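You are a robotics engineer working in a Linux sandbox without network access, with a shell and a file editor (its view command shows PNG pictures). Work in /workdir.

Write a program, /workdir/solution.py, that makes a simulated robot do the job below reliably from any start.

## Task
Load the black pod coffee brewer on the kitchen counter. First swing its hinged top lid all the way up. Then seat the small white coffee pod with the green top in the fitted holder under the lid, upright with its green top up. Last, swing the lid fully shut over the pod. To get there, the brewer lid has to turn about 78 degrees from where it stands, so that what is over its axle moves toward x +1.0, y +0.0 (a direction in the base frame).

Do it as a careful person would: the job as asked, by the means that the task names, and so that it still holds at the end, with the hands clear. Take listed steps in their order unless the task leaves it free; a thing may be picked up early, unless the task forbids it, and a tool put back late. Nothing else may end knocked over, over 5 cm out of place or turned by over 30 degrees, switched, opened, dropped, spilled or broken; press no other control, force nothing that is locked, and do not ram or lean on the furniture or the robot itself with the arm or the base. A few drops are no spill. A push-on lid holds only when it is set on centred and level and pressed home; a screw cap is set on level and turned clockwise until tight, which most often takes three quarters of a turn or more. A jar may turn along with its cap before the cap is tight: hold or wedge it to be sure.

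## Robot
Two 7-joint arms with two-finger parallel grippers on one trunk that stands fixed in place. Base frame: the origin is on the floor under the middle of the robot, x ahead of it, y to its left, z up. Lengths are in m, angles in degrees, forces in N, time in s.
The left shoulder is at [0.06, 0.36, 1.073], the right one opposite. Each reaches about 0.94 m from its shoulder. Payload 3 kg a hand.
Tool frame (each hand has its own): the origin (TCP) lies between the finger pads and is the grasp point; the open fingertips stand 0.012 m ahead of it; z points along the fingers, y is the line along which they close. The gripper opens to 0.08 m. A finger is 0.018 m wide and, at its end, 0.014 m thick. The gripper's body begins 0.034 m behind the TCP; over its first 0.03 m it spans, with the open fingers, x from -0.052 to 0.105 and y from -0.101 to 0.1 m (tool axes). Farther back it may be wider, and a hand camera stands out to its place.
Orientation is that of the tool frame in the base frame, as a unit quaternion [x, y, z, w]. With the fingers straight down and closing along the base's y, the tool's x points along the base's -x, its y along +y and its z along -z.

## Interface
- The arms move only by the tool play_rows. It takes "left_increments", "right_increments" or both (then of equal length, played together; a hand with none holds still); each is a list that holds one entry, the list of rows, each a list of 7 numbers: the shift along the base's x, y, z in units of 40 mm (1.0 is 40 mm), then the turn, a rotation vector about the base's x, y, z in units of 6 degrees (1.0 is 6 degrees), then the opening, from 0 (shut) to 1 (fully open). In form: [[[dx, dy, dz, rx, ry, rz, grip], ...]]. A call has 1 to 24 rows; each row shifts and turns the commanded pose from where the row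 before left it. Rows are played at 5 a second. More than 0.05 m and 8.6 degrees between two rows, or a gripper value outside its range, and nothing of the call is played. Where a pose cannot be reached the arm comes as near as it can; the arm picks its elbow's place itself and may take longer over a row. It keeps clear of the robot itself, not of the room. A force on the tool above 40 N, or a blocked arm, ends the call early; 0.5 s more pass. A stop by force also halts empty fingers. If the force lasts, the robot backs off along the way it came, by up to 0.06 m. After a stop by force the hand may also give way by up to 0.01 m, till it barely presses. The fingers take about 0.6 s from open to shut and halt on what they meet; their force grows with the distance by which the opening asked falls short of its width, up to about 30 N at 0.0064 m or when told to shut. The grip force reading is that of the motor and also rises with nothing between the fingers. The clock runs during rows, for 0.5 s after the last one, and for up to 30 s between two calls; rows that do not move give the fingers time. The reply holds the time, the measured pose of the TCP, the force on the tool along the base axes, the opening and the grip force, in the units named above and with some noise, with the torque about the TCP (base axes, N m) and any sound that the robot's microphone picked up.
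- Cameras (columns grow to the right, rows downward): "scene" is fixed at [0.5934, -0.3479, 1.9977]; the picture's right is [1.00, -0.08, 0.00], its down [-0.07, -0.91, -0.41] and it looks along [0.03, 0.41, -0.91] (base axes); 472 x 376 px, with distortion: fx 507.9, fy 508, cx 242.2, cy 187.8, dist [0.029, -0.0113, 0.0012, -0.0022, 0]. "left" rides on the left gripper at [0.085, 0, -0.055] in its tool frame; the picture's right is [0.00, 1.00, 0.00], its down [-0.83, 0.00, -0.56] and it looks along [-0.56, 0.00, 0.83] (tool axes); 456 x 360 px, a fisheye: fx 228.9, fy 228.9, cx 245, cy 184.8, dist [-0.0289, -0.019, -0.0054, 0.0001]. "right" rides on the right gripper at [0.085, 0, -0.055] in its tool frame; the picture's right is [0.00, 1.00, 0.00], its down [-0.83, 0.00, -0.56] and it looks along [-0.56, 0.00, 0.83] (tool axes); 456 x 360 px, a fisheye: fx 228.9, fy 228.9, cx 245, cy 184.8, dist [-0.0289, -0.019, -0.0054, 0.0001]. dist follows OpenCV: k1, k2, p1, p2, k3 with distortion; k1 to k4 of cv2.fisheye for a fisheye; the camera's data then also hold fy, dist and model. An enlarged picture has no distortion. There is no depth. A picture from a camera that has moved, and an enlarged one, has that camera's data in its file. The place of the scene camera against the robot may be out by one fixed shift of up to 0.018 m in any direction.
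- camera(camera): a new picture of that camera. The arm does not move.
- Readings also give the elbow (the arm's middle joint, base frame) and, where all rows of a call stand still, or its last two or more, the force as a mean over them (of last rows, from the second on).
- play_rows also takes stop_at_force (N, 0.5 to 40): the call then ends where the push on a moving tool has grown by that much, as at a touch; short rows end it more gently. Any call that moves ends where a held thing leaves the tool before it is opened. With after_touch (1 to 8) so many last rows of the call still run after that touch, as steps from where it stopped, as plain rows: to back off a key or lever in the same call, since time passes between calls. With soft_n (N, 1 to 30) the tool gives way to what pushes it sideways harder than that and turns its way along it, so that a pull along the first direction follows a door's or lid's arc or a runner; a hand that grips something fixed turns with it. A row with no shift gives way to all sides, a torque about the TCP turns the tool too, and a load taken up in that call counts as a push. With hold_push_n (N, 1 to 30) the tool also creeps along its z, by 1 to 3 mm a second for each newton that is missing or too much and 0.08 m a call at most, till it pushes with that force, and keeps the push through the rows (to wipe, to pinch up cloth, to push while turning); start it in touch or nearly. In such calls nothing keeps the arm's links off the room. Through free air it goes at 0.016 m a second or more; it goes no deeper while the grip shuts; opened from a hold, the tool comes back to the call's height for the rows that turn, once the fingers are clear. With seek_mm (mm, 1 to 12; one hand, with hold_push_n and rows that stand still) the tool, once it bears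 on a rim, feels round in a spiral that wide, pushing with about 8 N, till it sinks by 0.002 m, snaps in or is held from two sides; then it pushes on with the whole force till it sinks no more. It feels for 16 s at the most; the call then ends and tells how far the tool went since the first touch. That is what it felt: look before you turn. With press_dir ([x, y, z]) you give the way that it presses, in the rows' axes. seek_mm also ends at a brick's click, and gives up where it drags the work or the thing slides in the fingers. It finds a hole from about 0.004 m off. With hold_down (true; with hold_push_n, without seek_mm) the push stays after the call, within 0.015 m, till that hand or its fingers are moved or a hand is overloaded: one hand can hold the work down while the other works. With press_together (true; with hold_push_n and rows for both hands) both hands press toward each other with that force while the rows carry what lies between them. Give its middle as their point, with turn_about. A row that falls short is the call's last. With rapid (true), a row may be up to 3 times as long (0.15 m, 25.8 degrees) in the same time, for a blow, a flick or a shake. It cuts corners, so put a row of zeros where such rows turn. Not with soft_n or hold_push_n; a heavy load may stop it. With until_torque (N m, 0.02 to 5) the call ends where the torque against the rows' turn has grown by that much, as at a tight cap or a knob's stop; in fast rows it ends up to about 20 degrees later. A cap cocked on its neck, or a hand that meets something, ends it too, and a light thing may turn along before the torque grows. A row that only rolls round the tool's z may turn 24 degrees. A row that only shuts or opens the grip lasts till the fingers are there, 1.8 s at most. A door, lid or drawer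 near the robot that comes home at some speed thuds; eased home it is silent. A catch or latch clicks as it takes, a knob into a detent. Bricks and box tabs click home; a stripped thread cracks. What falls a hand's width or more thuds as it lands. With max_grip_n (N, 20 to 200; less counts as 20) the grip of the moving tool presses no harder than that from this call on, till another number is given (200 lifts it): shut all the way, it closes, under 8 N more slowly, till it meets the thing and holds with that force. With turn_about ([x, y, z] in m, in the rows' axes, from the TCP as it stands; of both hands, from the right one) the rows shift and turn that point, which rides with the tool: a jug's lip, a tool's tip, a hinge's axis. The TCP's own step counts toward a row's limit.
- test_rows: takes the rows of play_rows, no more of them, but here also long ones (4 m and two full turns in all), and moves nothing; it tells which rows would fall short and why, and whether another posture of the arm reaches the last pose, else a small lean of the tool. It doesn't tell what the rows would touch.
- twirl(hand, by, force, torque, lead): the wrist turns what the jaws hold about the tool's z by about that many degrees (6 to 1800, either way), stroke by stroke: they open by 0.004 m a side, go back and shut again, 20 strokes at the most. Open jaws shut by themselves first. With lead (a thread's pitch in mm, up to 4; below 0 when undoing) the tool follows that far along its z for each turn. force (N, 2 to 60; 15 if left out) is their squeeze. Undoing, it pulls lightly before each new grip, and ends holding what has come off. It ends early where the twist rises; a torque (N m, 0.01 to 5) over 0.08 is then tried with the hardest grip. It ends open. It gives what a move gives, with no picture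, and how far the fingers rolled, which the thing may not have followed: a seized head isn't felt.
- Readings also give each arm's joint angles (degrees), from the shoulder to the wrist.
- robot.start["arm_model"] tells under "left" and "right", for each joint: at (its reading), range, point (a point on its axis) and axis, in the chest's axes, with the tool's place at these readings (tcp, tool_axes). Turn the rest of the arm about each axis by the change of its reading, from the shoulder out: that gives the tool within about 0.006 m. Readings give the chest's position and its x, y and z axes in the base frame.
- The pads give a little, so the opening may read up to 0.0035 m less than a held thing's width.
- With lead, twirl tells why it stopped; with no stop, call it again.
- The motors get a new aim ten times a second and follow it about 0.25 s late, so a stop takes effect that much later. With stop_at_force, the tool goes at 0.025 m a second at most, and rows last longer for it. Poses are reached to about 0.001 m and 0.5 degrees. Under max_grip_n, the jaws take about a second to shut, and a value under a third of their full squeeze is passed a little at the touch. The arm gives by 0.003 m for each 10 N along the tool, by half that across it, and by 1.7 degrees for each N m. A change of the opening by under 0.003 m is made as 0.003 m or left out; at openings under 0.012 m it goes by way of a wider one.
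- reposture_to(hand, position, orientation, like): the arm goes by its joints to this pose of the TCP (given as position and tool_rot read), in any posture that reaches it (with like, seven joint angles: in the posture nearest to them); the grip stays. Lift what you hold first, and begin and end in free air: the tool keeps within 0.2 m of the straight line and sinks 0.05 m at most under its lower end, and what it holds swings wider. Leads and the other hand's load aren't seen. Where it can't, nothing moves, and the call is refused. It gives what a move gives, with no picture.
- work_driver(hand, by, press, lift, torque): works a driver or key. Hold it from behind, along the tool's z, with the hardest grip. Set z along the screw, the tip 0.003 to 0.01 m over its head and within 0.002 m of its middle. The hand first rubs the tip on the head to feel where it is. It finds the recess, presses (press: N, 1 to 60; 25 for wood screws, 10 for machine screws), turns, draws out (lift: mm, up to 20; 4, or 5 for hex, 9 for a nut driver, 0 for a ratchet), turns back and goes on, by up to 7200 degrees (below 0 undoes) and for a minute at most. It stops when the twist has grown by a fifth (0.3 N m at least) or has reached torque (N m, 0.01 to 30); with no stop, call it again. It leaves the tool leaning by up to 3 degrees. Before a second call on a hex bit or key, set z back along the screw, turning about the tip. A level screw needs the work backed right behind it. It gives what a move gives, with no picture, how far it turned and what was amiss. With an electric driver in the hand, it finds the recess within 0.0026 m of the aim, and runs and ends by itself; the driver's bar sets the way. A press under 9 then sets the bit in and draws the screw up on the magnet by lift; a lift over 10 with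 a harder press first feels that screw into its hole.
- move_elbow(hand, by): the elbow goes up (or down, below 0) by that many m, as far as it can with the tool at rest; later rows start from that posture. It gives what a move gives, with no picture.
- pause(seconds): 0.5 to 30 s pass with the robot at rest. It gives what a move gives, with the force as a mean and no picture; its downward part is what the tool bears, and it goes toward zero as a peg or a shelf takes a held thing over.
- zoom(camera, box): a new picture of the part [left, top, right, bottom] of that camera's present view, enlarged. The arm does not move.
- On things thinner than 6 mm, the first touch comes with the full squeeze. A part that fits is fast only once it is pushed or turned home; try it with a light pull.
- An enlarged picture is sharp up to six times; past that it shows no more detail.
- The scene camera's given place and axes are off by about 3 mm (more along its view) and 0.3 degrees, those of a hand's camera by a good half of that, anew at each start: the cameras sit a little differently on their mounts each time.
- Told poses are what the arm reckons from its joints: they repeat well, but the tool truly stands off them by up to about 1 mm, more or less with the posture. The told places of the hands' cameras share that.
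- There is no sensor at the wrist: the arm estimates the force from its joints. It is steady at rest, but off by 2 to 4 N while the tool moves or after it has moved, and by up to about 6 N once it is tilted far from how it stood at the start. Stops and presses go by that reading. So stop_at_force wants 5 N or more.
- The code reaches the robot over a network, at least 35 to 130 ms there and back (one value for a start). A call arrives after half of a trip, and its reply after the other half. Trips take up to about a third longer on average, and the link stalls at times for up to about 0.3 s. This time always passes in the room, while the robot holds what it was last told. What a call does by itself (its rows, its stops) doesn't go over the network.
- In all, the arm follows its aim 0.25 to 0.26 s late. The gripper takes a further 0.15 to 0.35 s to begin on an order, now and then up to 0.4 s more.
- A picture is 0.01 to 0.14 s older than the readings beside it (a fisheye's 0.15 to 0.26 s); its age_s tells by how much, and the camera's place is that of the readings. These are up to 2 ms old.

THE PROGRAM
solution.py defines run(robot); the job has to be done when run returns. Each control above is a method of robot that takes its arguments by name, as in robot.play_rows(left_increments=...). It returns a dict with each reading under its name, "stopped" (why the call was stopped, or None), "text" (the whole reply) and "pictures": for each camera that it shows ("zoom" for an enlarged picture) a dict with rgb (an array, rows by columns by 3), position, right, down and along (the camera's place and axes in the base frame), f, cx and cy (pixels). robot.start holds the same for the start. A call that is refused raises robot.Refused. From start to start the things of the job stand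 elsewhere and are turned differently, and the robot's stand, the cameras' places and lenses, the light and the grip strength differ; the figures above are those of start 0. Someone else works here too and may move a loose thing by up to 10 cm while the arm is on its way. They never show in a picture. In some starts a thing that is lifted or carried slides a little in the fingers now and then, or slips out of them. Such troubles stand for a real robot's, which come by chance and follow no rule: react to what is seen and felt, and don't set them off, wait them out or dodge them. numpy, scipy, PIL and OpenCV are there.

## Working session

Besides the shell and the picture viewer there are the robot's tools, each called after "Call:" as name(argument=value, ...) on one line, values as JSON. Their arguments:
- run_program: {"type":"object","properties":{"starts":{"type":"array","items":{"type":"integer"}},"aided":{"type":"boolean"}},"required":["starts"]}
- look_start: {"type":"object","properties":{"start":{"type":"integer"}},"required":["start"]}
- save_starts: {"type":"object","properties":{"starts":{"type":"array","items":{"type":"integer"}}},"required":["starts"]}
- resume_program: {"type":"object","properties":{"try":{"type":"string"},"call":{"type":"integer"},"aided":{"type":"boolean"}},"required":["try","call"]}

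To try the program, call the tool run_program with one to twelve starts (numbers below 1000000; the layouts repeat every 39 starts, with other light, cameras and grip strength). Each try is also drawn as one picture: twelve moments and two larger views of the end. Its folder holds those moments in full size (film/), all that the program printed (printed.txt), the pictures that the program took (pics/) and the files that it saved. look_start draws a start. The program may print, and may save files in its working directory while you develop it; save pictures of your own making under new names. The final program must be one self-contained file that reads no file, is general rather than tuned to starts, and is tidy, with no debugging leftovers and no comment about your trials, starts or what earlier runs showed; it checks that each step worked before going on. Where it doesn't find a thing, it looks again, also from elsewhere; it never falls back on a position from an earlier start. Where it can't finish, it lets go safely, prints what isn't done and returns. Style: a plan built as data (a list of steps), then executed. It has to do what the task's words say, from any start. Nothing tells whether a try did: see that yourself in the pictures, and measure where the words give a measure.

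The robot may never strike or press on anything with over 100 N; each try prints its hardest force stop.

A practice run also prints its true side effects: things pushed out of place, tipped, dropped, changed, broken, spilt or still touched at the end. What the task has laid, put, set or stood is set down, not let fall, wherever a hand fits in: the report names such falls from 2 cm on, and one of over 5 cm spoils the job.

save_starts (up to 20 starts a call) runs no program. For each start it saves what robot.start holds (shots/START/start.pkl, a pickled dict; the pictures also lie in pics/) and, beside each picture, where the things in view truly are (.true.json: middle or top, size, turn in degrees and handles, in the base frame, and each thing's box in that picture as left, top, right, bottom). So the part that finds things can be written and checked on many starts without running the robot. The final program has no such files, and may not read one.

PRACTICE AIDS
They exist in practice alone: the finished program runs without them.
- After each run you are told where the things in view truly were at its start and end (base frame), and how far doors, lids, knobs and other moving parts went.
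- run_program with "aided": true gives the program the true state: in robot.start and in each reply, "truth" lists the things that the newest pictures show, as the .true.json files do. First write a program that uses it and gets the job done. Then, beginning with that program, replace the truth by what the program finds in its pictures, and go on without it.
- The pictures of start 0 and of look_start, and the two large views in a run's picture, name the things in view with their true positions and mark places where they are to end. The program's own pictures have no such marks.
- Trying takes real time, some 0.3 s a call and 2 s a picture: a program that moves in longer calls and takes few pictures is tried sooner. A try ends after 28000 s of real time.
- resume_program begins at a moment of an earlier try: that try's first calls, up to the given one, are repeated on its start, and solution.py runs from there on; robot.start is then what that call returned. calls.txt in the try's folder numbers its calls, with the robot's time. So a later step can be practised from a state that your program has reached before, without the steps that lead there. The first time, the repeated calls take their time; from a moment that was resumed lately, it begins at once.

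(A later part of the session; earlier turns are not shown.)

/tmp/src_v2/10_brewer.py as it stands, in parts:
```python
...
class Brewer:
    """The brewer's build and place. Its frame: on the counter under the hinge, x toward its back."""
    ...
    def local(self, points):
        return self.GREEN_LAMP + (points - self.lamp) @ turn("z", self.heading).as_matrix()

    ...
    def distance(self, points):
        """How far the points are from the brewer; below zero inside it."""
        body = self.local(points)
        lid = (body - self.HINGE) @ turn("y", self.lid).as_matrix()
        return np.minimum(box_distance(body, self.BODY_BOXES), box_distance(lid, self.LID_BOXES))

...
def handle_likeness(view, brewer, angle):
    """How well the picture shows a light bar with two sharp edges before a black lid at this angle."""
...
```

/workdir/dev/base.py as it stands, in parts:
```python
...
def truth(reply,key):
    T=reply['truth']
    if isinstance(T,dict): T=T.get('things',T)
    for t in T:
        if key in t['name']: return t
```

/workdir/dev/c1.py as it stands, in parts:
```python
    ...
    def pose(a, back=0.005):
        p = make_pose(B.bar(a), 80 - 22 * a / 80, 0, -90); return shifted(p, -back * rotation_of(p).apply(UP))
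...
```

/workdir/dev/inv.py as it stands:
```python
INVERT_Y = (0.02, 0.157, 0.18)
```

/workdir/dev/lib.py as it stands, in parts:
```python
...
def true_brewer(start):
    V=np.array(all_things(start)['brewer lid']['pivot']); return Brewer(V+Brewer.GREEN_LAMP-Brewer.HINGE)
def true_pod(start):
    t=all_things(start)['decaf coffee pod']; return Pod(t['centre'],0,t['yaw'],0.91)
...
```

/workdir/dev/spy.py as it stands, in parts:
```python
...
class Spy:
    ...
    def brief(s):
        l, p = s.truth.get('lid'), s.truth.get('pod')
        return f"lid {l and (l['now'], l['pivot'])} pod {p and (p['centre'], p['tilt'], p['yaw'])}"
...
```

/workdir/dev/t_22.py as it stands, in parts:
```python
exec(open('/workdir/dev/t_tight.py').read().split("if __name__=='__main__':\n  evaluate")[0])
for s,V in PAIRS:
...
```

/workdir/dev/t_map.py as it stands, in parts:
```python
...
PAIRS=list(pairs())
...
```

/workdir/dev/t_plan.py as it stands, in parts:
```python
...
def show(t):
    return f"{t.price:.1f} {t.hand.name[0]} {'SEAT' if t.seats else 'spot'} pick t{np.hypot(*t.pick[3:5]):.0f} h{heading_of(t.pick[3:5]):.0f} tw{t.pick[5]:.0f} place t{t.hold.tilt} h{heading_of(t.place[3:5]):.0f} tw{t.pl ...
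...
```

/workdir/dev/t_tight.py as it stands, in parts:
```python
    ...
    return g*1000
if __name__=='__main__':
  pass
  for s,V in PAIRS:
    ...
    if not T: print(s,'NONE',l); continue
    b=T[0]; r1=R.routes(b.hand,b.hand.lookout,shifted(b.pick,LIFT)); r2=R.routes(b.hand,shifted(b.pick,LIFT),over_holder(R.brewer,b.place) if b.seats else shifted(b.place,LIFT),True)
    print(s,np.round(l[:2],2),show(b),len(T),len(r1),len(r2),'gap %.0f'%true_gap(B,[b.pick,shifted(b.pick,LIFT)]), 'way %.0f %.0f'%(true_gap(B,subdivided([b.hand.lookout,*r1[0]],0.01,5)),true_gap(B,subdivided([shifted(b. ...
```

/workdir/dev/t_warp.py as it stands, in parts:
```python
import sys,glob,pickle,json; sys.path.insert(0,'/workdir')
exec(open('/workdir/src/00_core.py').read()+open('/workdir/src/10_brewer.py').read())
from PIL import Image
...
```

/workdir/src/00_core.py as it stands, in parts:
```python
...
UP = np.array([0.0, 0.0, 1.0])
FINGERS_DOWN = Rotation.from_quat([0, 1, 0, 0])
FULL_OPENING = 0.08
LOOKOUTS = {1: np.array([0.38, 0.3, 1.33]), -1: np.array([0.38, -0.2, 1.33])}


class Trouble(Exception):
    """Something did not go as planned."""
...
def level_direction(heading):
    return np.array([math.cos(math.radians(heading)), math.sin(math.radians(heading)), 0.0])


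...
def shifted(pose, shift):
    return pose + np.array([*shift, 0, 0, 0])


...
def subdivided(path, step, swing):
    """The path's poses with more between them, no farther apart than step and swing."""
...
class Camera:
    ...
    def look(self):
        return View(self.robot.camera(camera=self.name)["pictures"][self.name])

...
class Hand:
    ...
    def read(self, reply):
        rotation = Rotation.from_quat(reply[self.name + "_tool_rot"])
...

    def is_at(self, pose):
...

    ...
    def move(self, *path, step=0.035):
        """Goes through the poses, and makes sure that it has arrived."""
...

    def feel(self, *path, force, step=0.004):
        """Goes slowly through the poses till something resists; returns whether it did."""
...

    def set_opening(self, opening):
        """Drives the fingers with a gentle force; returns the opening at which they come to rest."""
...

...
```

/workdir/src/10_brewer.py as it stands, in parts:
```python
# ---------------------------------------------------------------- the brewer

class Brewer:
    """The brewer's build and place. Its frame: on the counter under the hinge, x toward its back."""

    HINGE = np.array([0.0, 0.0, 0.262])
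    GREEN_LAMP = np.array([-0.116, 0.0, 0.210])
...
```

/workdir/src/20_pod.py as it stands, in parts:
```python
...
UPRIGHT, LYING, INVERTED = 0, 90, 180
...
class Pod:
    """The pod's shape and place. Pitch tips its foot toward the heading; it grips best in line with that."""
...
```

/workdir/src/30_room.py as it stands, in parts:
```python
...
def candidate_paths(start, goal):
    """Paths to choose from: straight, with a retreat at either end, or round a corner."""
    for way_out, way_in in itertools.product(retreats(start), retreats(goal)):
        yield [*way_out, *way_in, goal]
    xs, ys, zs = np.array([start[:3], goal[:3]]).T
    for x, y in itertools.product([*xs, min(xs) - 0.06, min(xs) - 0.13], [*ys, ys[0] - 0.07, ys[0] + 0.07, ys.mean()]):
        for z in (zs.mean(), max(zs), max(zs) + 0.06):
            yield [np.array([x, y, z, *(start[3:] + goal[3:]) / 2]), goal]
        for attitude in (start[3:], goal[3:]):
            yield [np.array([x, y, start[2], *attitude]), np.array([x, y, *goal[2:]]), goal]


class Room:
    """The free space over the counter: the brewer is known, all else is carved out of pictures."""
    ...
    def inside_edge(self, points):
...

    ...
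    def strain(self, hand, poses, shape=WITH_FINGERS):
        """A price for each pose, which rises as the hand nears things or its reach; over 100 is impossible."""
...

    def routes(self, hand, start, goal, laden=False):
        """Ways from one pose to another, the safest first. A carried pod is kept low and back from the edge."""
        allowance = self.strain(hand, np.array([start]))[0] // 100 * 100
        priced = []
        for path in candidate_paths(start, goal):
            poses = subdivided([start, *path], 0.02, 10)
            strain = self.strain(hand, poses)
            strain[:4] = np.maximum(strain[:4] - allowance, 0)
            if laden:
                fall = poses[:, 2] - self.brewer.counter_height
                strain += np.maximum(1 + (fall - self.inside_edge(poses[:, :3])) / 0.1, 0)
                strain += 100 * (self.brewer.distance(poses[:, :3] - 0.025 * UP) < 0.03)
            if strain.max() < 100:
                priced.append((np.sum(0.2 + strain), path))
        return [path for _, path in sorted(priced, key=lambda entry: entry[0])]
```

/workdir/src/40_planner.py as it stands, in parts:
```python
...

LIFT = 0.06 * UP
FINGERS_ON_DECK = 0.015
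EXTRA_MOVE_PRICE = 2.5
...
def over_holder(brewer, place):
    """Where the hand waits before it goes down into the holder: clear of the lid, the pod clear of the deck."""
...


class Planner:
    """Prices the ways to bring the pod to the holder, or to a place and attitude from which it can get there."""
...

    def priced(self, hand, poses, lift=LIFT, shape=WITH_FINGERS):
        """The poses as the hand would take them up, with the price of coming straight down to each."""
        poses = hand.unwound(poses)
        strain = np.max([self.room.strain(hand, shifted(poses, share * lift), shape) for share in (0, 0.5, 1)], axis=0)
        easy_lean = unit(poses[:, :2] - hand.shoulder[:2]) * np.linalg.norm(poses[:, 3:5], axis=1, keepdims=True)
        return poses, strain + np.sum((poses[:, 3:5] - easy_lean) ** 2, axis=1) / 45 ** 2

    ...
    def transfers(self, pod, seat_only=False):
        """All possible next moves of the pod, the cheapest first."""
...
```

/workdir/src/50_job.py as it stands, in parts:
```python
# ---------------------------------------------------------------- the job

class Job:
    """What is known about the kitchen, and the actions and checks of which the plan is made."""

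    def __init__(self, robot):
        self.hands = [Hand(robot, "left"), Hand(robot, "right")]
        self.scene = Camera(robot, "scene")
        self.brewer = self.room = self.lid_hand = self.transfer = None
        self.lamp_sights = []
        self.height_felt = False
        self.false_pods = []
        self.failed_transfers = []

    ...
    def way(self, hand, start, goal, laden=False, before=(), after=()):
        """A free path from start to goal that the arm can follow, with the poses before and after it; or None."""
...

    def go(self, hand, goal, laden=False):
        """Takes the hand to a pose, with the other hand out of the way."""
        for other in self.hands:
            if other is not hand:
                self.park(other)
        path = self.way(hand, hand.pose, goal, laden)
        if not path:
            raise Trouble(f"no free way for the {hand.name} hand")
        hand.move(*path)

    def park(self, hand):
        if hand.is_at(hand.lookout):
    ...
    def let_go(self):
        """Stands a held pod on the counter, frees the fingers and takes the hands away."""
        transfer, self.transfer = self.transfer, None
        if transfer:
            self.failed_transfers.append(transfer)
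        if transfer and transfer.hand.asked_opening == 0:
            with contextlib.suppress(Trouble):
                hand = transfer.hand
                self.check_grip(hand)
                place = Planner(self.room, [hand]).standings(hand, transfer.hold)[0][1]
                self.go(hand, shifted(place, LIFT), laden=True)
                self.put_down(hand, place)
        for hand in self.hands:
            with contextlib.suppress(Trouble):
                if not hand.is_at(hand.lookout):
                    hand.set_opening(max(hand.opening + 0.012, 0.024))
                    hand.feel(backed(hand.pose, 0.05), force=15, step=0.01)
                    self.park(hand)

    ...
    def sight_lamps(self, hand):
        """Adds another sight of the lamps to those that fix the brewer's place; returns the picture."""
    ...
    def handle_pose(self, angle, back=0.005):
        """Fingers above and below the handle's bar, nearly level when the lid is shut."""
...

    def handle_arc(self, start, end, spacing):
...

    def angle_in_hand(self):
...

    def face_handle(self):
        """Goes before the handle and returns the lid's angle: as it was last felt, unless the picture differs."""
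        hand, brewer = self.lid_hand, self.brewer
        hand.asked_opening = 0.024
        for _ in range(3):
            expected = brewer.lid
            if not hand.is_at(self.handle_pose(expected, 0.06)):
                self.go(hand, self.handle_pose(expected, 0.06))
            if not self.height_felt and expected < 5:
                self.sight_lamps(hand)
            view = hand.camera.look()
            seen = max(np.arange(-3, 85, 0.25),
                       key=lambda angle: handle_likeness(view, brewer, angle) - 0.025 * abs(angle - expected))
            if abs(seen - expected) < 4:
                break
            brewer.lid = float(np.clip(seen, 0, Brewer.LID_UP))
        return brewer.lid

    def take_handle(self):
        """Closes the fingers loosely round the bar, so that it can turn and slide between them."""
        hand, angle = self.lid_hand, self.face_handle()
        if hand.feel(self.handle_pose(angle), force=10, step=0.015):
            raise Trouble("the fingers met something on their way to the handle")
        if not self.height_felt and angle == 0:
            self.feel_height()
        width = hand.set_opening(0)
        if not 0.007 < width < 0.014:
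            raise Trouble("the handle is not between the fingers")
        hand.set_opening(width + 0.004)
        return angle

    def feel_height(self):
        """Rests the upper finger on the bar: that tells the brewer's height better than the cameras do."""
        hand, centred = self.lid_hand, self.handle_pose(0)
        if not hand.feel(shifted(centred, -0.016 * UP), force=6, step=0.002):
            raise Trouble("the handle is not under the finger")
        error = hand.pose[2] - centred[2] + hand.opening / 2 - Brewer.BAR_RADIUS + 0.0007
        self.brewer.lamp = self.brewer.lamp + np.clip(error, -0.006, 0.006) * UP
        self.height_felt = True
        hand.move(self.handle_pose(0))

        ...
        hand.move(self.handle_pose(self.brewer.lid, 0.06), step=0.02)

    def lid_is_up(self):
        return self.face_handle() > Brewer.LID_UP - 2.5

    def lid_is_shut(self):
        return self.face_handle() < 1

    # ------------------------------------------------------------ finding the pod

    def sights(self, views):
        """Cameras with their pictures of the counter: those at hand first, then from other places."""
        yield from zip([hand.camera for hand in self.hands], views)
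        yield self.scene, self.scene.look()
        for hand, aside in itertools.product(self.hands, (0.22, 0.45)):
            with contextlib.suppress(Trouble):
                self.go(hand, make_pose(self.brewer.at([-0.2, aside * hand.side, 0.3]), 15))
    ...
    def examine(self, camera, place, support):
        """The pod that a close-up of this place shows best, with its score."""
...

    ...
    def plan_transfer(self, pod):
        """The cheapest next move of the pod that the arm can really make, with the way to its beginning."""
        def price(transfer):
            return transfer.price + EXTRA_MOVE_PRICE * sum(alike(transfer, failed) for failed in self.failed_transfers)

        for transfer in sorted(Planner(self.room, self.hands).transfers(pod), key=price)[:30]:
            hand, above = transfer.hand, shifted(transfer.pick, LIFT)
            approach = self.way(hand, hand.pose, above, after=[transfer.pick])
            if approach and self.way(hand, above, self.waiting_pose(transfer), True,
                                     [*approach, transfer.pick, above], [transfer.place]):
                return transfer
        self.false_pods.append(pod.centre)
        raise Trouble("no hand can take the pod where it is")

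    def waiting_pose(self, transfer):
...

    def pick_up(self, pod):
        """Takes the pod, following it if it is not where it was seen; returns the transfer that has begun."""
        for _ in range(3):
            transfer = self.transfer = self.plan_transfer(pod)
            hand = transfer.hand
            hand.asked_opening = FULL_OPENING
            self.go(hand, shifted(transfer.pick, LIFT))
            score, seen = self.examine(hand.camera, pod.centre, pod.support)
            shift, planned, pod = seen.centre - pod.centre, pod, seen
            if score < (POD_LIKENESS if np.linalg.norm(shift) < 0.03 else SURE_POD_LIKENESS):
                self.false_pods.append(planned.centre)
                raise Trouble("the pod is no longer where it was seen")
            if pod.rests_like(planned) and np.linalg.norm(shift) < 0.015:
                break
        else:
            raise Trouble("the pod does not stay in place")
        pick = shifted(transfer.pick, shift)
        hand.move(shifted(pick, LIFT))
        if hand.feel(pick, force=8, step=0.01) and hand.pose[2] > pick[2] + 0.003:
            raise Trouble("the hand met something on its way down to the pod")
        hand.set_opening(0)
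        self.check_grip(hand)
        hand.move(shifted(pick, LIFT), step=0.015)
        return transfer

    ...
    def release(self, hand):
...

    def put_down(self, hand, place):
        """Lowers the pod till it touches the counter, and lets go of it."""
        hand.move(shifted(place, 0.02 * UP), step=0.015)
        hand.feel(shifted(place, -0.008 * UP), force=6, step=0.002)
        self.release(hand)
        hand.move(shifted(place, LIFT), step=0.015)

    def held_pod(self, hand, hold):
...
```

```bash
cd /workdir && python3 - <<'E'
def sub(f,a,b):
    s=open(f).read(); assert s.count(a)==1,(f,a,s.count(a)); open(f,'w').write(s.replace(a,b))
j='src/50_job.py'
s=open(j).read()
a=s.index('    def face_handle('); b=s.index('    # ------------------------------------------------------------ finding the pod')
s=s[:a]+'''    def face_handle(self):
        """Goes before the handle and returns the lid's angle: as it was last felt, unless the picture differs."""
        hand, brewer = self.lid_hand, self.brewer
        hand.asked_opening = HANDLE_OPENING
        for _ in range(3):
            if not hand.is_at(self.handle_pose(brewer.lid, 0.06)):
                self.go(hand, self.handle_pose(brewer.lid, 0.06))
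            if not self.bar_felt and brewer.lid < 5:
                self.sight_lamps(hand)
            view, angles = hand.camera.look(), np.arange(-3, 85, 0.25)
            scores = np.array([handle_likeness(view, brewer, angle) for angle in angles])
            if scores[np.abs(angles - brewer.lid) < 4].max() > min(HANDLE_LIKENESS, 0.8 * scores.max()):
                return brewer.lid
            brewer.lid = float(np.clip(angles[scores.argmax()], 0, Brewer.LID_UP))
        raise Trouble("the lid's handle is not in sight")

    def take_handle(self):
        """Shuts the fingers on the handle's bar; returns the lid's angle."""
        hand, angle = self.lid_hand, self.face_handle()
        unfelt = not self.bar_felt and angle == 0
        if unfelt:
            self.feel_bar_distance()
        if hand.feel(self.handle_pose(angle), force=10, step=0.015):
            raise Trouble("the fingers met something on their way to the handle")
        if unfelt:
            self.feel_bar_height()
        self.lid_at_stop = False
        if not 0.007 < hand.set_opening(0) < 0.014:
            raise Trouble("the handle is not between the fingers")
        return angle

    def feel_bar_distance(self):
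        """Touches the bar with the shut fingertips: that places the brewer better than the cameras do."""
        hand, touching = self.lid_hand, FINGERTIP_REACH + Brewer.BAR_RADIUS
        hand.asked_opening = 0
        hand.move(self.handle_pose(0, touching + 0.011), step=0.008)
        if not hand.feel(self.handle_pose(0, touching - 0.011), force=6, step=0.001):
            raise Trouble("the handle is not before the fingertips")
        forward = level_direction(self.brewer.heading)
        self.brewer.lamp = self.brewer.lamp + forward * (forward @ (hand.pose - self.handle_pose(0, touching))[:3])
        hand.move(self.handle_pose(0, touching + 0.005))
        hand.set_opening(HANDLE_OPENING)

    def feel_bar_height(self):
        """Rests the upper finger on the bar, which tells the brewer's height."""
        hand, centred = self.lid_hand, self.handle_pose(0)
        if not hand.feel(shifted(centred, -0.016 * UP), force=6, step=0.002):
            raise Trouble("the handle is not under the finger")
        error = hand.pose[2] - centred[2] + hand.opening / 2 - Brewer.BAR_RADIUS + 0.0007
        self.brewer.lamp = self.brewer.lamp + np.clip(error, -0.006, 0.006) * UP
        self.bar_felt = True
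        hand.move(self.handle_pose(0))

    def loosen_grip(self):
        """Lets the bar turn and slide between the fingers."""
        self.lid_hand.set_opening(self.lid_hand.opening + 0.004)

    def swing_lid(self, end):
        try:
            self.lid_hand.move(*self.handle_arc(self.angle_in_hand(), end, 4), step=0.012)
        finally:
            self.brewer.lid = float(np.clip(self.angle_in_hand(), 0, Brewer.LID_UP))

    def press_lid(self, beyond, force):
        """Leads the handle slowly toward an angle beyond the lid's range, till it resists; returns the angle."""
        self.lid_at_stop = self.lid_hand.feel(*self.handle_arc(self.angle_in_hand(), beyond, 1), force=force)
        if not self.lid_at_stop:
            raise Trouble("the handle has slipped from the fingers")
        return self.angle_in_hand()

    def open_lid(self):
        hand, angle = self.lid_hand, self.take_handle()
        self.loosen_grip()
        self.swing_lid(max(angle, Brewer.LID_UP - 9))
        for force in (6, 10, 18):
            if self.press_lid(Brewer.LID_UP + 7, force) > Brewer.LID_UP - 2:
                break
        eased = self.angle_in_hand() - 0.7
        self.brewer.lid = min(eased, Brewer.LID_UP)
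        hand.move(self.handle_pose(eased))
        hand.move(self.handle_pose(eased, 0.06), step=0.012)

    def close_lid(self):
        """The fingers pull the lid off its stop with a firm grip, for they cannot hook behind the bar there."""
        hand, angle = self.lid_hand, self.take_handle()
        self.swing_lid(min(angle, 55))
        self.loosen_grip()
        self.swing_lid(min(angle, 9))
        for force in (15, 28):
            if self.press_lid(-6, force) < 0.5 and hand.heard_click:
                break
        self.brewer.lid = max(self.angle_in_hand(), 0.0)
        hand.move(self.handle_pose(self.brewer.lid))
        hand.set_opening(HANDLE_OPENING)
        hand.move(self.handle_pose(self.brewer.lid, 0.06), step=0.02)

    def lid_is_up(self):
        return self.lid_at_stop and self.face_handle() > Brewer.LID_UP - 2.5

    def lid_is_shut(self):
        return self.lid_at_stop and self.face_handle() < 1

'''+s[b:]
s=s.replace("        self.height_felt = False\n","        self.bar_felt = self.lid_at_stop = False\n")
s=s.replace('''# ---------------------------------------------------------------- the job

''','''# ---------------------------------------------------------------- the job

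HANDLE_OPENING = 0.024


''')
s=s.replace("max(hand.opening + 0.012, 0.024)","max(hand.opening + 0.012, HANDLE_OPENING)")
open(j,'w').write(s)
sub('src/00_core.py','FULL_OPENING = 0.08\n','FULL_OPENING = 0.08\nFINGERTIP_REACH = 0.012\n')
sub('src/10_brewer.py','''# ---------------------------------------------------------------- the brewer

''','''# ---------------------------------------------------------------- the brewer

HANDLE_LIKENESS = 1.0


''')
# carry low and briskly
sub('src/40_planner.py','LIFT = 0.06 * UP\n','HOVER, LIFT = 0.06 * UP, 0.03 * UP\n')
sub('src/40_planner.py','lift=LIFT','lift=HOVER')
sub(j,'''            hand, above = transfer.hand, shifted(transfer.pick, LIFT)
            approach = self.way(hand, hand.pose, above, after=[transfer.pick])
            if approach and self.way(hand, above, self.waiting_pose(transfer), True,
                                     [*approach, transfer.pick, above], [transfer.place]):
''','''            hand, pick, lifted = transfer.hand, transfer.pick, shifted(transfer.pick, LIFT)
            approach = self.way(hand, hand.pose, shifted(pick, HOVER), after=[pick])
            if approach and self.way(hand, lifted, self.waiting_pose(transfer), True,
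                                     [*approach, pick, lifted], [transfer.place]):
''')
sub(j,'self.go(hand, shifted(transfer.pick, LIFT))','self.go(hand, shifted(transfer.pick, HOVER))')
sub(j,'''        hand.move(shifted(pick, LIFT))
''','''        hand.move(shifted(pick, HOVER))
''')
sub(j,'''        hand.move(shifted(place, 0.02 * UP), step=0.015)
        hand.feel(shifted(place, -0.008 * UP), force=6, step=0.002)
        self.release(hand)
        hand.move(shifted(place, LIFT), step=0.015)
''','''        hand.feel(shifted(place, -0.008 * UP), force=6, step=0.002)
        self.release(hand)
        hand.move(shifted(place, HOVER), step=0.015)
''')
sub(j,'''        hand.move(*path)

''','''        hand.move(*path, step=0.045)

''')
sub('src/30_room.py','''            for z in (zs.mean()''' if False else '''strain += np.maximum(1 + (fall - self.inside_edge(poses[:, :3])) / 0.1, 0)''','''strain += np.clip((fall - 0.09) / 0.04, 0, 2) + np.maximum((fall - self.inside_edge(poses[:, :3])) / 0.1 + 0.5, 0)''')
E
grep -n "LIFT\|HOVER" src/*; sed -i 's/shifted(b.pick,LIFT)); r2/shifted(b.pick,HOVER)); r2/' dev/t_tight.py dev/t_plan.py
cat > dev/t_route.py <<'E'
exec(open('/workdir/dev/t_tight.py').read().split("if __name__=='__main__':\n  pass")[0])
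for s,V in PAIRS:
    if s not in (20,15,16,7,10,38): continue
    B=true_brewer(s); B.lid=80; P=true_pod(s); R=Room(B,V,P); T=Planner(R,hands).transfers(P); b=T[0]
    st=shifted(b.pick,LIFT); r=R.routes(b.hand,st,over_holder(B,b.place) if b.seats else shifted(b.place,LIFT),True)
    poses=subdivided([st,*r[0]],0.045,8); l=B.local(poses[:,:3])
    print(s,show(b),'rows',len(poses),'exposed',np.sum((l[:,2]>0.125)&((abs(l[:,1])>0.06)|(l[:,0]<-0.11)))); print(np.hstack([B.local(np.array([st,*r[0]])[:,:3]),np.array([st,*r[0]])[:,3:]]).round(2))
E
python3 dev/t_route.py
```

```text
src/40_planner.py:8:HOVER, LIFT = 0.06 * UP, 0.03 * UP
src/40_planner.py:57:    def priced(self, hand, poses, lift=HOVER, shape=WITH_FINGERS):
src/50_job.py:61:                self.go(hand, shifted(place, LIFT), laden=True)
src/50_job.py:286:            hand, pick, lifted = transfer.hand, transfer.pick, shifted(transfer.pick, LIFT)
src/50_job.py:287:            approach = self.way(hand, hand.pose, shifted(pick, HOVER), after=[pick])
src/50_job.py:295:        return over_holder(self.brewer, transfer.place) if transfer.seats else shifted(transfer.place, LIFT)
src/50_job.py:303:            self.go(hand, shifted(transfer.pick, HOVER))
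src/50_job.py:314:        hand.move(shifted(pick, HOVER))
src/50_job.py:319:        hand.move(shifted(pick, LIFT), step=0.015)
src/50_job.py:337:        hand.move(shifted(place, HOVER), step=0.015)
15 2.4 r SEAT pick t40 h1 tw-1 place t40 h0 tw0 pitch0 rows 12 exposed 8
[[-0.05  0.19  0.08 39.99  0.7  -1.  ]
 [-0.05  0.19  0.31 40.    0.35 -0.5 ]
 [-0.08  0.    0.31 40.    0.    0.  ]]
20 2.3 r SEAT pick t40 h29 tw-29 place t40 h0 tw0 pitch0 rows 19 exposed 8
[[ -0.13   0.38   0.08  34.98  19.39 -29.  ]
 [ -0.08   0.19   0.08  40.     0.     0.  ]
 [ -0.08   0.19   0.31  40.     0.     0.  ]
 [ -0.08   0.     0.31  40.     0.     0.  ]]
16 2.6 r SEAT pick t40 h56 tw-56 place t40 h0 tw0 pitch0 rows 21 exposed 6
[[ -0.16   0.22   0.08  22.37  33.16 -56.  ]
 [ -0.16   0.     0.08  40.     0.     0.  ]
 [ -0.16   0.     0.31  40.     0.     0.  ]
 [ -0.08   0.     0.31  40.     0.     0.  ]]
10 2.6 l SEAT pick t40 h-69 tw69 place t40 h0 tw0 pitch0 rows 17 exposed 11
[[ -0.08   0.12   0.08  14.33 -37.34  69.  ]
 [ -0.14   0.12   0.31  27.17 -18.67  34.5 ]
 [ -0.08   0.     0.31  40.     0.     0.  ]]
38 6.2 l SEAT pick t40 h21 tw-21 place t40 h0 tw0 pitch0 rows 19 exposed 9
[[ -0.07   0.46   0.08  37.34  14.33 -21.  ]
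 [ -0.07   0.23   0.08  37.34  14.33 -21.  ]
 [ -0.07   0.23   0.31  40.     0.     0.  ]
 [ -0.08   0.     0.31  40.     0.     0.  ]]
7 2.1 l SEAT pick t40 h-21 tw21 place t40 h0 tw0 pitch0 rows 11 exposed 7
[[  0.03   0.26   0.08  37.34 -14.33  21.  ]
 [ -0.08   0.13   0.31  38.67  -7.17  10.5 ]
 [ -0.08   0.     0.31  40.     0.     0.  ]]
```

```bash
cd /workdir && python3 - <<'E'
def sub(f,a,b):
    s=open(f).read(); assert s.count(a)==1,(f,a,s.count(a)); open(f,'w').write(s.replace(a,b))
r='src/30_room.py'
s=open(r).read()
a=s.index("                fall = poses[:, 2]"); b=s.index("            if strain.max() < 100")
s=s[:a]+"                strain += self.carrying_risk(poses[:, :3] - 0.025 * UP)\n"+s[b:]
s=s.replace('''    def routes(self''','''    def carrying_risk(self, centres):
        """A price for each place of a carried pod: it is best kept low, back from the edge and off the brewer."""
        fall, gap = centres[:, 2] - self.brewer.counter_height, self.brewer.distance(centres)
        worries = [np.minimum((fall - 0.065) / 0.04, 2), (fall + 0.075 - self.inside_edge(centres)) / 0.1,
                   (0.055 - gap) / 0.01]
        return np.sum(np.maximum(worries, 0), axis=0) + 100 * (gap < 0.03)

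    def routes(self''')
s=s.replace(' A carried pod is kept low and back from the edge."""','"""')
open(r,'w').write(s)
sub('src/50_job.py','hand.move(*path, step=0.045)','hand.move(*path, step=0.045 if laden else 0.035)')
E
python3 dev/t_route.py
cat > dev/stress2.py <<'E'
def before(R):
    global fit_for_holder
    y = R.truth['pod']['centre'][1]
    if not any(abs(y - v) < 0.0015 for v in INVERT_Y): return
    on = [True]; fit = fit_for_holder; examine = Job.examine; put = Job.put_down; plan = Job.plan_transfer
    def flipped(j, *a):
        s, p = examine(j, *a)
        return s, (Pod(p.centre, 180 - p.pitch, p.heading + 180, p.support) if on[0] else p)
    def plan_transfer(j, pod):
        if not on[0]: return plan(j, pod)
        tr = Planner.transfers
        Planner.transfers = lambda s, pod, seat_only=False: [t for t in tr(s, pod, seat_only) if seat_only or not t.seats]
        try: return plan(j, pod)
        finally: Planner.transfers = tr
    def put_down(j, *a):
        t = j.transfer; put(j, *a); print('# put', R.brief())
        if on[0] and t.hold.pitch == UPRIGHT:
            on[0] = False; raise Trouble('staged')
    Job.examine, Job.put_down, Job.plan_transfer = flipped, put_down, plan_transfer
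E
./build.sh dev/spy.py dev/main.py dev/inv.py dev/stress2.py
```

```text
15 2.4 r SEAT pick t40 h1 tw-1 place t40 h0 tw0 pitch0 rows 12 exposed 8
[[-0.05  0.19  0.08 39.99  0.7  -1.  ]
 [-0.05  0.19  0.31 40.    0.35 -0.5 ]
 [-0.08  0.    0.31 40.    0.    0.  ]]
20 2.3 r SEAT pick t40 h29 tw-29 place t40 h0 tw0 pitch0 rows 19 exposed 8
[[ -0.13   0.38   0.08  34.98  19.39 -29.  ]
 [ -0.08   0.19   0.08  40.     0.     0.  ]
 [ -0.08   0.19   0.31  40.     0.     0.  ]
 [ -0.08   0.     0.31  40.     0.     0.  ]]
16 2.6 r SEAT pick t40 h56 tw-56 place t40 h0 tw0 pitch0 rows 13 exposed 8
[[ -0.16   0.22   0.08  22.37  33.16 -56.  ]
 [ -0.16   0.15   0.31  31.18  16.58 -28.  ]
 [ -0.08   0.     0.31  40.     0.     0.  ]]
10 2.6 l SEAT pick t40 h-69 tw69 place t40 h0 tw0 pitch0 rows 17 exposed 11
[[ -0.08   0.12   0.08  14.33 -37.34  69.  ]
 [ -0.14   0.12   0.31  27.17 -18.67  34.5 ]
 [ -0.08   0.     0.31  40.     0.     0.  ]]
38 6.2 l SEAT pick t40 h21 tw-21 place t40 h0 tw0 pitch0 rows 19 exposed 9
[[ -0.07   0.46   0.08  37.34  14.33 -21.  ]
 [ -0.07   0.23   0.08  37.34  14.33 -21.  ]
 [ -0.07   0.23   0.31  40.     0.     0.  ]
 [ -0.08   0.     0.31  40.     0.     0.  ]]
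7 2.1 l SEAT pick t40 h-21 tw21 place t40 h0 tw0 pitch0 rows 11 exposed 7
[[  0.03   0.26   0.08  37.34 -14.33  21.  ]
 [ -0.08   0.13   0.31  38.67  -7.17  10.5 ]
 [ -0.08   0.     0.31  40.     0.     0.  ]]
```

Call:
run_program(starts=[15,23,33,37,20,29,30,32,36], aided=true)

```text
start 15: the program ran to its end; ended at 490 s after 416 calls; force stops 0; side effects: coffee pod tipped; picture: runs/018_start15/film.png
truly, at the start (base frame, m): brewer lid middle [0.785, -0.17, 1.173], turned to -0.0 degrees (shut 0.0, open 80.0); decaf coffee pod middle [0.797, 0.02, 0.932], turned -170.0 degrees
truly, at the end (base frame, m): brewer lid middle [0.836, -0.17, 1.231], turned to 80.0 degrees (shut 0.0, open 80.0); decaf coffee pod middle [0.695, -0.349, 0.925], turned -91.0 degrees; pod holder top [0.785, -0.17, 1.11], turned -90.0 degrees; brew button middle [0.726, -0.21, 1.132], slid to -0.0 (shut 0.0, open 0.003); cup size dial middle [0.722, -0.128, 1.132], turned to 60.0 degrees (shut 0.0, open 120.0)
truly, parts that move: brewer lid turns from 0 (shut) to 80 (open) degrees: -0 at the start, -0 to 80 on the way, 80 at the end; brew button slides from 0 (shut) to 3 (open) mm: -0 at the start, -0 to -0 on the way, -0 at the end; cup size dial turns from 0 (shut) to 120 (open) degrees: 60 at the start, 60 to 60 on the way, 60 at the end; dishwasher start button slides from 0 (shut) to 3 (open) mm: -0 at the start, -0 to -0 on the way, -0 at the end; dishwasher dial turns from 0 (shut) to 120 (open) degrees: 0 at the start, 0 to 0 on the way, 0 at the end; bug lamp switch turns from 0 (shut) to 40 (open) degrees: -0 at the start, -0 to -0 on the way, -0 at the end; bug lamp tray slides from 0 (shut) to 60 (open) mm: 0 at the start, 0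 to 0 on the way, 0 at the end; radio tuning knob turns from 0 (shut) to 240 (open) degrees: 40 at the start, 40 to 40 on the way, 40 at the end
5 tw15 pitch180
# put lid (80.0, [0.845, -0.17, 1.172]) pod ([0.719, 0.189, 0.932], 0, -105.0)
# plan_transfer: 14.8 l spot pick t40 h-14 tw14 place t50 h-30 tw210 pitch90
# put lid (80.0, [0.845, -0.17, 1.172]) pod ([0.71, 0.011, 0.925], 90, 60.0)
# plan_transfer: 6.1 l spot pick t5 h150 tw30 place t5 h30 tw150 pitch90
# put lid (80.0, [0.845, -0.17, 1.172]) pod ([0.77, 0.129, 0.925], 90, -59.0)
# plan_transfer: 3.4 r spot pick t40 h32 tw-212 place t40 h30 tw-210 pitch90
# plan_transfer: 3.4 r spot pick t35 h31 tw-211 place t35 h30 tw-210 pitch90
seat the pod upright in the holder: the pod is no longer where it was seen
# plan_transfer: 3.4 r spot pick t20 h31 tw-31 place t20 h30 tw-30 pitch90
# put lid (80.0, [0.845, -0.17, 1.172]) pod ([0.712, 0.07, 0.925], 90, -61.0)
# plan_transfer: 3.4 r spot pick t20 h30 tw-30 place t20 h30 tw-30 pitch90
# put lid (80.0, [0.845, -0.17, 1.172]) pod ([0.71, 0.071, 0.925], 90, -59.0)
# plan_transfer: 3.4 r spot pick t20 h32 tw-32 place t20 h30 tw-30 pitch90
# put lid (80.0, [0.845, -0.17, 1.172]) pod ([0.712, 0.071, 0.925], 90, -60.0)
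# plan_transfer: 3.4 r spot pick t20 h31 tw-31 place t20 h30 tw-30 pitch90
# put lid (80.0, [0.845, -0.17, 1.172]) pod ([0.71, 0.071, 0.925], 90, -59.0)
# plan_transfer: 3.4 r spot pick t30 h31 tw-211 place t30 h0 tw-180 pitch90
# put lid (80.0, [0.845, -0.17, 1.172]) pod ([0.695, -0.349, 0.925], 90, -91.0)
seat the pod upright in the holder: the pod cannot be brought to the holder
seat the pod upright in the holder: no free way for the right hand
seat the pod upright in the holder: the right hand did not arrive (out of reach)
seat the pod upright in the holder: no free way for the right hand
seat the pod upright in the holder: the right hand did not arrive (out of reach)
seat the pod upright in the holder: no free way for the right hand
seat the pod upright in the holder: the right hand did not arrive (out of reach)
seat the pod upright in the holder: no free way for the right hand
seat the pod upright in the holder: the right hand did not arrive (out of reach)
seat the pod upright in the holder: no free way for the right hand
seat the pod upright in the holder: the right hand did not arrive (out of reach)
seat the pod upright in the holder: no free way for the right hand
seat the pod upright in the holder: the right hand did not arrive (out of reach)
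seat the pod upright in the holder: no free way for the right hand
Not done: seat the pod upright in the holder; swing the lid fully shut

start 23: the program ran to its end; ended at 92 s after 51 calls; force stops 0; side effects: none; picture: runs/018_start23/film.png
truly, at the start (base frame, m): brewer lid middle [0.785, -0.12, 1.173], turned to -0.0 degrees (shut 0.0, open 80.0); decaf coffee pod middle [0.674, 0.157, 0.932], turned -65.0 degrees; brew button middle [0.726, -0.16, 1.132], slid to -0.0 (shut 0.0, open 0.003); cup size dial middle [0.722, -0.078, 1.132], turned to 60.0 degrees (shut 0.0, open 120.0)
truly, at the end (base frame, m): brewer lid middle [0.785, -0.12, 1.173], turned to -0.0 degrees (shut 0.0, open 80.0); decaf coffee pod middle [0.674, 0.157, 0.932], turned -65.0 degrees; brew button middle [0.726, -0.16, 1.132], slid to -0.0 (shut 0.0, open 0.003); cup size dial middle [0.723, -0.078, 1.132], turned to 60.0 degrees (shut 0.0, open 120.0)
truly, parts that move: brewer lid turns from 0 (shut) to 80 (open) degrees: -0 at the start, -0 to -0 on the way, -0 at the end; brew button slides from 0 (shut) to 3 (open) mm: -0 at the start, -0 to -0 on the way, -0 at the end; cup size dial turns from 0 (shut) to 120 (open) degrees: 60 at the start, 60 to 60 on the way, 60 at the end; dishwasher start button slides from 0 (shut) to 3 (open) mm: -0 at the start, -0 to -0 on the way, -0 at the end; dishwasher dial turns from 0 (shut) to 120 (open) degrees: 0 at the start, 0 to 0 on the way, 0 at the end
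swing the lid all the way up: the handle is not under the finger
swing the lid all the way up: the handle is not under the finger
swing the lid all the way up: the handle is not under the finger
Not done: swing the lid all the way up; seat the pod upright in the holder; swing the lid fully shut

start 33: the program ran to its end; ended at 358 s after 321 calls; force stops 0; side effects: coffee pod tipped; picture: runs/018_start33/film.png
truly, at the start (base frame, m): brewer lid middle [0.785, -0.17, 1.173], turned to -0.0 degrees (shut 0.0, open 80.0); decaf coffee pod middle [0.686, 0.18, 0.932], turned -8.0 degrees
truly, at the end (base frame, m): brewer lid middle [0.836, -0.17, 1.231], turned to 80.0 degrees (shut 0.0, open 80.0); decaf coffee pod middle [0.715, 0.071, 0.925], turned 121.0 degrees; pod holder top [0.785, -0.17, 1.11], turned -90.0 degrees
truly, parts that move: brewer lid turns from 0 (shut) to 80 (open) degrees: -0 at the start, -0 to 80 on the way, 80 at the end; brew button slides from 0 (shut) to 3 (open) mm: -0 at the start, -0 to -0 on the way, -0 at the end; cup size dial turns from 0 (shut) to 120 (open) degrees: 60 at the start, 60 to 60 on the way, 60 at the end; dishwasher start button slides from 0 (shut) to 3 (open) mm: -0 at the start, -0 to -0 on the way, -0 at the end; dishwasher dial turns from 0 (shut) to 120 (open) degrees: 0 at the start, 0 to 0 on the way, 0 at the end; bug lamp switch turns from 0 (shut) to 40 (open) degrees: -0 at the start, -0 to -0 on the way, -0 at the end; radio tuning knob turns from 0 (shut) to 240 (open) degrees: 40 at the start, 40 to 40 on the way, 40 at the end; towel chest top drawer slides from 0 (shut) to 370 (open) mm: 0 at the start, 0 to 0 on the way, 0 at the end
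# plan_transfer: 14.9 l spot pick t40 h-8 tw8 place t50 h-30 tw210 pitch90
# put lid (80.0, [0.845, -0.17, 1.172]) pod ([0.719, 0.011, 0.925], 90, 46.0)
# plan_transfer: 6.6 l spot pick t5 h151 tw29 place t5 h30 tw150 pitch90
# put lid (80.0, [0.845, -0.17, 1.172]) pod ([0.782, 0.128, 0.925], 90, 29.0)
# plan_transfer: 3.4 l spot pick t5 h-59 tw59 place t5 h-60 tw60 pitch90
# put lid (80.0, [0.845, -0.17, 1.172]) pod ([0.722, 0.069, 0.925], 90, -63.0)
# plan_transfer: 3.4 r spot pick t20 h30 tw-30 place t20 h30 tw-30 pitch90
# put lid (80.0, [0.845, -0.17, 1.172]) pod ([0.719, 0.07, 0.925], 90, -137.0)
# plan_transfer: 3.4 r spot pick t20 h32 tw-32 place t20 h30 tw-30 pitch90
seat the pod upright in the holder: the right hand did not arrive (stopped in row 4 (right hand): the held thing left the tool; the commanded pose is now the measured one)
# plan_transfer: 3.4 r spot pick t20 h32 tw-212 place t20 h30 tw-210 pitch90
seat the pod upright in the holder: the right hand did not arrive (out of reach)
seat the pod upright in the holder: no free way for the right hand
seat the pod upright in the holder: the right hand did not arrive (out of reach)
seat the pod upright in the holder: no free way for the right hand
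seat the pod upright in the holder: the right hand did not arrive (out of reach)
seat the pod upright in the holder: no free way for the right hand
seat the pod upright in the holder: the right hand did not arrive (out of reach)
seat the pod upright in the holder: no free way for the right hand
seat the pod upright in the holder: the right hand did not arrive (out of reach)
seat the pod upright in the holder: no free way for the right hand
seat the pod upright in the holder: the right hand did not arrive (out of reach)
seat the pod upright in the holder: no free way for the right hand
seat the pod upright in the holder: the right hand did not arrive (out of reach)
seat the pod upright in the holder: no free way for the right hand
Not done: seat the pod upright in the holder; swing the lid fully shut

start 37: the program ran to its end; ended at 113 s after 73 calls; force stops 0; side effects: none; picture: runs/018_start37/film.png
truly, at the start (base frame, m): brewer lid middle [0.785, -0.12, 1.173], turned to -0.0 degrees (shut 0.0, open 80.0); decaf coffee pod middle [0.739, 0.103, 0.932], turned -163.0 degrees; brew button middle [0.726, -0.16, 1.132], slid to -0.0 (shut 0.0, open 0.003); cup size dial middle [0.722, -0.078, 1.132], turned to 60.0 degrees (shut 0.0, open 120.0)
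truly, at the end (base frame, m): brewer lid middle [0.785, -0.12, 1.173], turned to -0.0 degrees (shut 0.0, open 80.0); decaf coffee pod middle [0.784, -0.118, 1.132], turned 179.0 degrees; brew button middle [0.726, -0.16, 1.132], slid to -0.0 (shut 0.0, open 0.003); cup size dial middle [0.723, -0.078, 1.132], turned to 60.0 degrees (shut 0.0, open 120.0)
truly, parts that move: brewer lid turns from 0 (shut) to 80 (open) degrees: -0 at the start, -0 to 80 on the way, -0 at the end; brew button slides from 0 (shut) to 3 (open) mm: -0 at the start, -0 to -0 on the way, -0 at the end; cup size dial turns from 0 (shut) to 120 (open) degrees: 60 at the start, 60 to 60 on the way, 60 at the end; dishwasher start button slides from 0 (shut) to 3 (open) mm: -0 at the start, -0 to -0 on the way, -0 at the end; dishwasher dial turns from 0 (shut) to 120 (open) degrees: 0 at the start, 0 to 0 on the way, 0 at the end; bug lamp switch turns from 0 (shut) to 40 (open) degrees: -0 at the start, -0 to -0 on the way, -0 at the end; bug lamp tray slides from 0 (shut) to 60 (open) mm: 0 at the start, 0 to 0 on the way, 0 at the end; radio tuning knob turns from 0 (shut) to 240 (open) degrees: 40 at the start, 40 to 40 on the way, 40 at the end
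# plan_transfer: 1.7 r SEAT pick t40 h18 tw-18 place t40 h-0 tw0 pitch0
Done: the pod is seated and the lid is shut.

start 20: the program ran to its end; ended at 133 s after 83 calls; force stops 0; side effects: none; picture: runs/018_start20/film.png
truly, at the start (base frame, m): brewer lid middle [0.785, -0.12, 1.173], turned to -0.0 degrees (shut 0.0, open 80.0); decaf coffee pod middle [0.713, 0.257, 0.932], turned -70.0 degrees
truly, at the end (base frame, m): brewer lid middle [0.786, -0.12, 1.173], turned to -0.0 degrees (shut 0.0, open 80.0); decaf coffee pod middle [0.785, -0.12, 1.132], turned -91.0 degrees; brew button middle [0.726, -0.16, 1.132], slid to -0.0 (shut 0.0, open 0.003); cup size dial middle [0.723, -0.078, 1.132], turned to 60.0 degrees (shut 0.0, open 120.0)
truly, parts that move: brewer lid turns from 0 (shut) to 80 (open) degrees: -0 at the start, -0 to 80 on the way, -0 at the end; brew button slides from 0 (shut) to 3 (open) mm: -0 at the start, -0 to -0 on the way, -0 at the end; cup size dial turns from 0 (shut) to 120 (open) degrees: 60 at the start, 60 to 60 on the way, 60 at the end; dishwasher start button slides from 0 (shut) to 3 (open) mm: -0 at the start, -0 to -0 on the way, -0 at the end; dishwasher dial turns from 0 (shut) to 120 (open) degrees: 0 at the start, 0 to 0 on the way, 0 at the end; bug lamp switch turns from 0 (shut) to 40 (open) degrees: -0 at the start, -0 to -0 on the way, -0 at the end; radio tuning knob turns from 0 (shut) to 240 (open) degrees: 40 at the start, 40 to 40 on the way, 40 at the end; towel chest top drawer slides from 0 (shut) to 370 (open) mm: 0 at the start, 0 to 0 on the way, 0 at the end
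# plan_transfer: 2.2 r SEAT pick t40 h30 tw-30 place t40 h-0 tw0 pitch0
# plan_transfer: 1.8 r SEAT pick t40 h25 tw-25 place t40 h-0 tw0 pitch0
# plan_transfer: 1.7 r SEAT pick t40 h24 tw-24 place t40 h-0 tw0 pitch0
Done: the pod is seated and the lid is shut.

start 29: the program ran to its end; ended at 164 s after 103 calls; force stops 0; side effects: none; picture: runs/018_start29/film.png
truly, at the start (base frame, m): brewer lid middle [0.735, -0.12, 1.173], turned to -0.0 degrees (shut 0.0, open 80.0); decaf coffee pod middle [0.796, 0.146, 0.932], turned -32.0 degrees; brew button middle [0.676, -0.16, 1.132], slid to -0.0 (shut 0.0, open 0.003); cup size dial middle [0.672, -0.078, 1.132], turned to 60.0 degrees (shut 0.0, open 120.0)
truly, at the end (base frame, m): brewer lid middle [0.736, -0.119, 1.173], turned to -0.0 degrees (shut 0.0, open 80.0); decaf coffee pod middle [0.74, -0.117, 1.132], turned -170.0 degrees; brew button middle [0.677, -0.158, 1.132], slid to -0.0 (shut 0.0, open 0.003); cup size dial middle [0.673, -0.076, 1.132], turned to 60.0 degrees (shut 0.0, open 120.0)
truly, parts that move: brewer lid turns from 0 (shut) to 80 (open) degrees: -0 at the start, -0 to 80 on the way, -0 at the end; brew button slides from 0 (shut) to 3 (open) mm: -0 at the start, -0 to -0 on the way, -0 at the end; cup size dial turns from 0 (shut) to 120 (open) degrees: 60 at the start, 60 to 60 on the way, 60 at the end; dishwasher start button slides from 0 (shut) to 3 (open) mm: -0 at the start, -0 to -0 on the way, -0 at the end; dishwasher dial turns from 0 (shut) to 120 (open) degrees: 0 at the start, 0 to 0 on the way, 0 at the end; bug lamp switch turns from 0 (shut) to 40 (open) degrees: -0 at the start, -0 to -0 on the way, -0 at the end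; bug lamp tray slides from 0 (shut) to 60 (open) mm: 0 at the start, 0 to 0 on the way, 0 at the end; radio tuning knob turns from 0 (shut) to 240 (open) degrees: 40 at the start, 40 to 40 on the way, 40 at the end
# plan_transfer: 2.1 l SEAT pick t40 h-31 tw31 place t40 h-6 tw6 pitch0
seat the pod upright in the holder: the left hand did not arrive (stopped in row 7 (left hand): the held thing left the tool; the commanded pose is now the measured one)
# plan_transfer: 2.4 r SEAT pick t50 h64 tw-244 place t40 h-1 tw1 pitch0
Done: the pod is seated and the lid is shut.

start 30: the program ran to its end; ended at 165 s after 101 calls; force stops 0; side effects: none; picture: runs/018_start30/film.png
truly, at the start (base frame, m): brewer lid middle [0.785, -0.12, 1.173], turned to -0.0 degrees (shut 0.0, open 80.0); decaf coffee pod middle [0.722, 0.285, 0.932], turned 117.0 degrees; brew button middle [0.726, -0.16, 1.132], slid to -0.0 (shut 0.0, open 0.003); cup size dial middle [0.722, -0.078, 1.132], turned to 60.0 degrees (shut 0.0, open 120.0)
truly, at the end (base frame, m): brewer lid middle [0.785, -0.12, 1.173], turned to -0.0 degrees (shut 0.0, open 80.0); decaf coffee pod middle [0.791, -0.128, 1.132], turned -72.0 degrees; brew button middle [0.726, -0.16, 1.132], slid to -0.0 (shut 0.0, open 0.003); cup size dial middle [0.722, -0.078, 1.132], turned to 60.0 degrees (shut 0.0, open 120.0)
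truly, parts that move: brewer lid turns from 0 (shut) to 80 (open) degrees: -0 at the start, -0 to 80 on the way, -0 at the end; brew button slides from 0 (shut) to 3 (open) mm: -0 at the start, -0 to -0 on the way, -0 at the end; cup size dial turns from 0 (shut) to 120 (open) degrees: 60 at the start, 60 to 60 on the way, 60 at the end; dishwasher start button slides from 0 (shut) to 3 (open) mm: -0 at the start, -0 to -0 on the way, -0 at the end; dishwasher dial turns from 0 (shut) to 120 (open) degrees: 0 at the start, 0 to 0 on the way, 0 at the end; bug lamp switch turns from 0 (shut) to 40 (open) degrees: -0 at the start, -0 to -0 on the way, -0 at the end; radio tuning knob turns from 0 (shut) to 240 (open) degrees: 40 at the start, 40 to 40 on the way, 40 at the end; towel chest top drawer slides from 0 (shut) to 370 (open) mm: 0 at the start, 0 to 0 on the way, 0 at the end
# plan_transfer: 4.2 l spot pick t5 h27 tw-27 place t5 h-45 tw45 pitch0
seat the pod upright in the holder: the left hand did not arrive (stopped in row 5 (left hand): the held thing left the tool; the commanded pose is now the measured one)
# plan_transfer: 1.2 r SEAT pick t50 h16 tw-196 place t40 h-0 tw0 pitch0
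Done: the pod is seated and the lid is shut.

start 32: the program ran to its end; ended at 114 s after 73 calls; force stops 0; side effects: none; picture: runs/018_start32/film.png
truly, at the start (base frame, m): brewer lid middle [0.735, -0.12, 1.173], turned to -0.0 degrees (shut 0.0, open 80.0); decaf coffee pod middle [0.635, 0.168, 0.932], turned -51.0 degrees
truly, at the end (base frame, m): brewer lid middle [0.736, -0.12, 1.173], turned to -0.0 degrees (shut 0.0, open 80.0); decaf coffee pod middle [0.739, -0.125, 1.132], turned -91.0 degrees; brew button middle [0.676, -0.16, 1.132], slid to -0.0 (shut 0.0, open 0.003); cup size dial middle [0.673, -0.078, 1.132], turned to 60.0 degrees (shut 0.0, open 120.0)
truly, parts that move: brewer lid turns from 0 (shut) to 80 (open) degrees: -0 at the start, -0 to 80 on the way, -0 at the end; brew button slides from 0 (shut) to 3 (open) mm: -0 at the start, -0 to -0 on the way, -0 at the end; cup size dial turns from 0 (shut) to 120 (open) degrees: 60 at the start, 60 to 60 on the way, 60 at the end; dishwasher start button slides from 0 (shut) to 3 (open) mm: -0 at the start, -0 to -0 on the way, -0 at the end; dishwasher dial turns from 0 (shut) to 120 (open) degrees: 0 at the start, 0 to 0 on the way, 0 at the end; bug lamp switch turns from 0 (shut) to 40 (open) degrees: -0 at the start, -0 to -0 on the way, -0 at the end; radio tuning knob turns from 0 (shut) to 240 (open) degrees: 40 at the start, 40 to 40 on the way, 40 at the end
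# plan_transfer: 1.7 r SEAT pick t40 h40 tw-40 place t40 h-1 tw1 pitch0
Done: the pod is seated and the lid is shut.

start 36: the program ran to its end; ended at 243 s after 150 calls; force stops 0; side effects: none; picture: runs/018_start36/film.png
truly, at the start (base frame, m): brewer lid middle [0.785, -0.12, 1.173], turned to -0.0 degrees (shut 0.0, open 80.0); decaf coffee pod middle [0.84, 0.185, 0.932], turned -109.0 degrees; brew button middle [0.726, -0.16, 1.132], slid to -0.0 (shut 0.0, open 0.003); cup size dial middle [0.722, -0.078, 1.132], turned to 60.0 degrees (shut 0.0, open 120.0)
truly, at the end (base frame, m): brewer lid middle [0.786, -0.12, 1.173], turned to -0.0 degrees (shut 0.0, open 80.0); decaf coffee pod middle [0.781, -0.126, 1.132], turned 72.0 degrees; brew button middle [0.726, -0.16, 1.132], slid to -0.0 (shut 0.0, open 0.003); cup size dial middle [0.723, -0.078, 1.132], turned to 60.0 degrees (shut 0.0, open 120.0)
truly, parts that move: brewer lid turns from 0 (shut) to 80 (open) degrees: -0 at the start, -0 to 80 on the way, -0 at the end; brew button slides from 0 (shut) to 3 (open) mm: -0 at the start, -0 to -0 on the way, -0 at the end; cup size dial turns from 0 (shut) to 120 (open) degrees: 60 at the start, 60 to 60 on the way, 60 at the end; dishwasher start button slides from 0 (shut) to 3 (open) mm: -0 at the start, -0 to -0 on the way, -0 at the end; dishwasher dial turns from 0 (shut) to 120 (open) degrees: 0 at the start, 0 to 0 on the way, 0 at the end; bug lamp switch turns from 0 (shut) to 40 (open) degrees: -0 at the start, -0 to -0 on the way, -0 at the end; bug lamp tray slides from 0 (shut) to 60 (open) mm: 0 at the start, 0 to 0 on the way, 0 at the end; radio tuning knob turns from 0 (shut) to 240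 (open) degrees: 40 at the start, 40 to 40 on the way, 40 at the end
# plan_transfer: 4.3 l spot pick t20 h-19 tw19 place t20 h-45 tw45 pitch0
# plan_transfer: 1.7 r SEAT pick t40 h46 tw-46 place t40 h0 tw-0 pitch0
seat the pod upright in the holder: the right hand did not arrive (stopped in row 4 (right hand): the held thing left the tool; the commanded pose is now the measured one)
# plan_transfer: 3.5 l spot pick t5 h-65 tw65 place t5 h30 tw-30 pitch90
# plan_transfer: 0.9 r SEAT pick t50 h30 tw-210 place t40 h0 tw-0 pitch0
Done: the pod is seated and the lid is shut.
```

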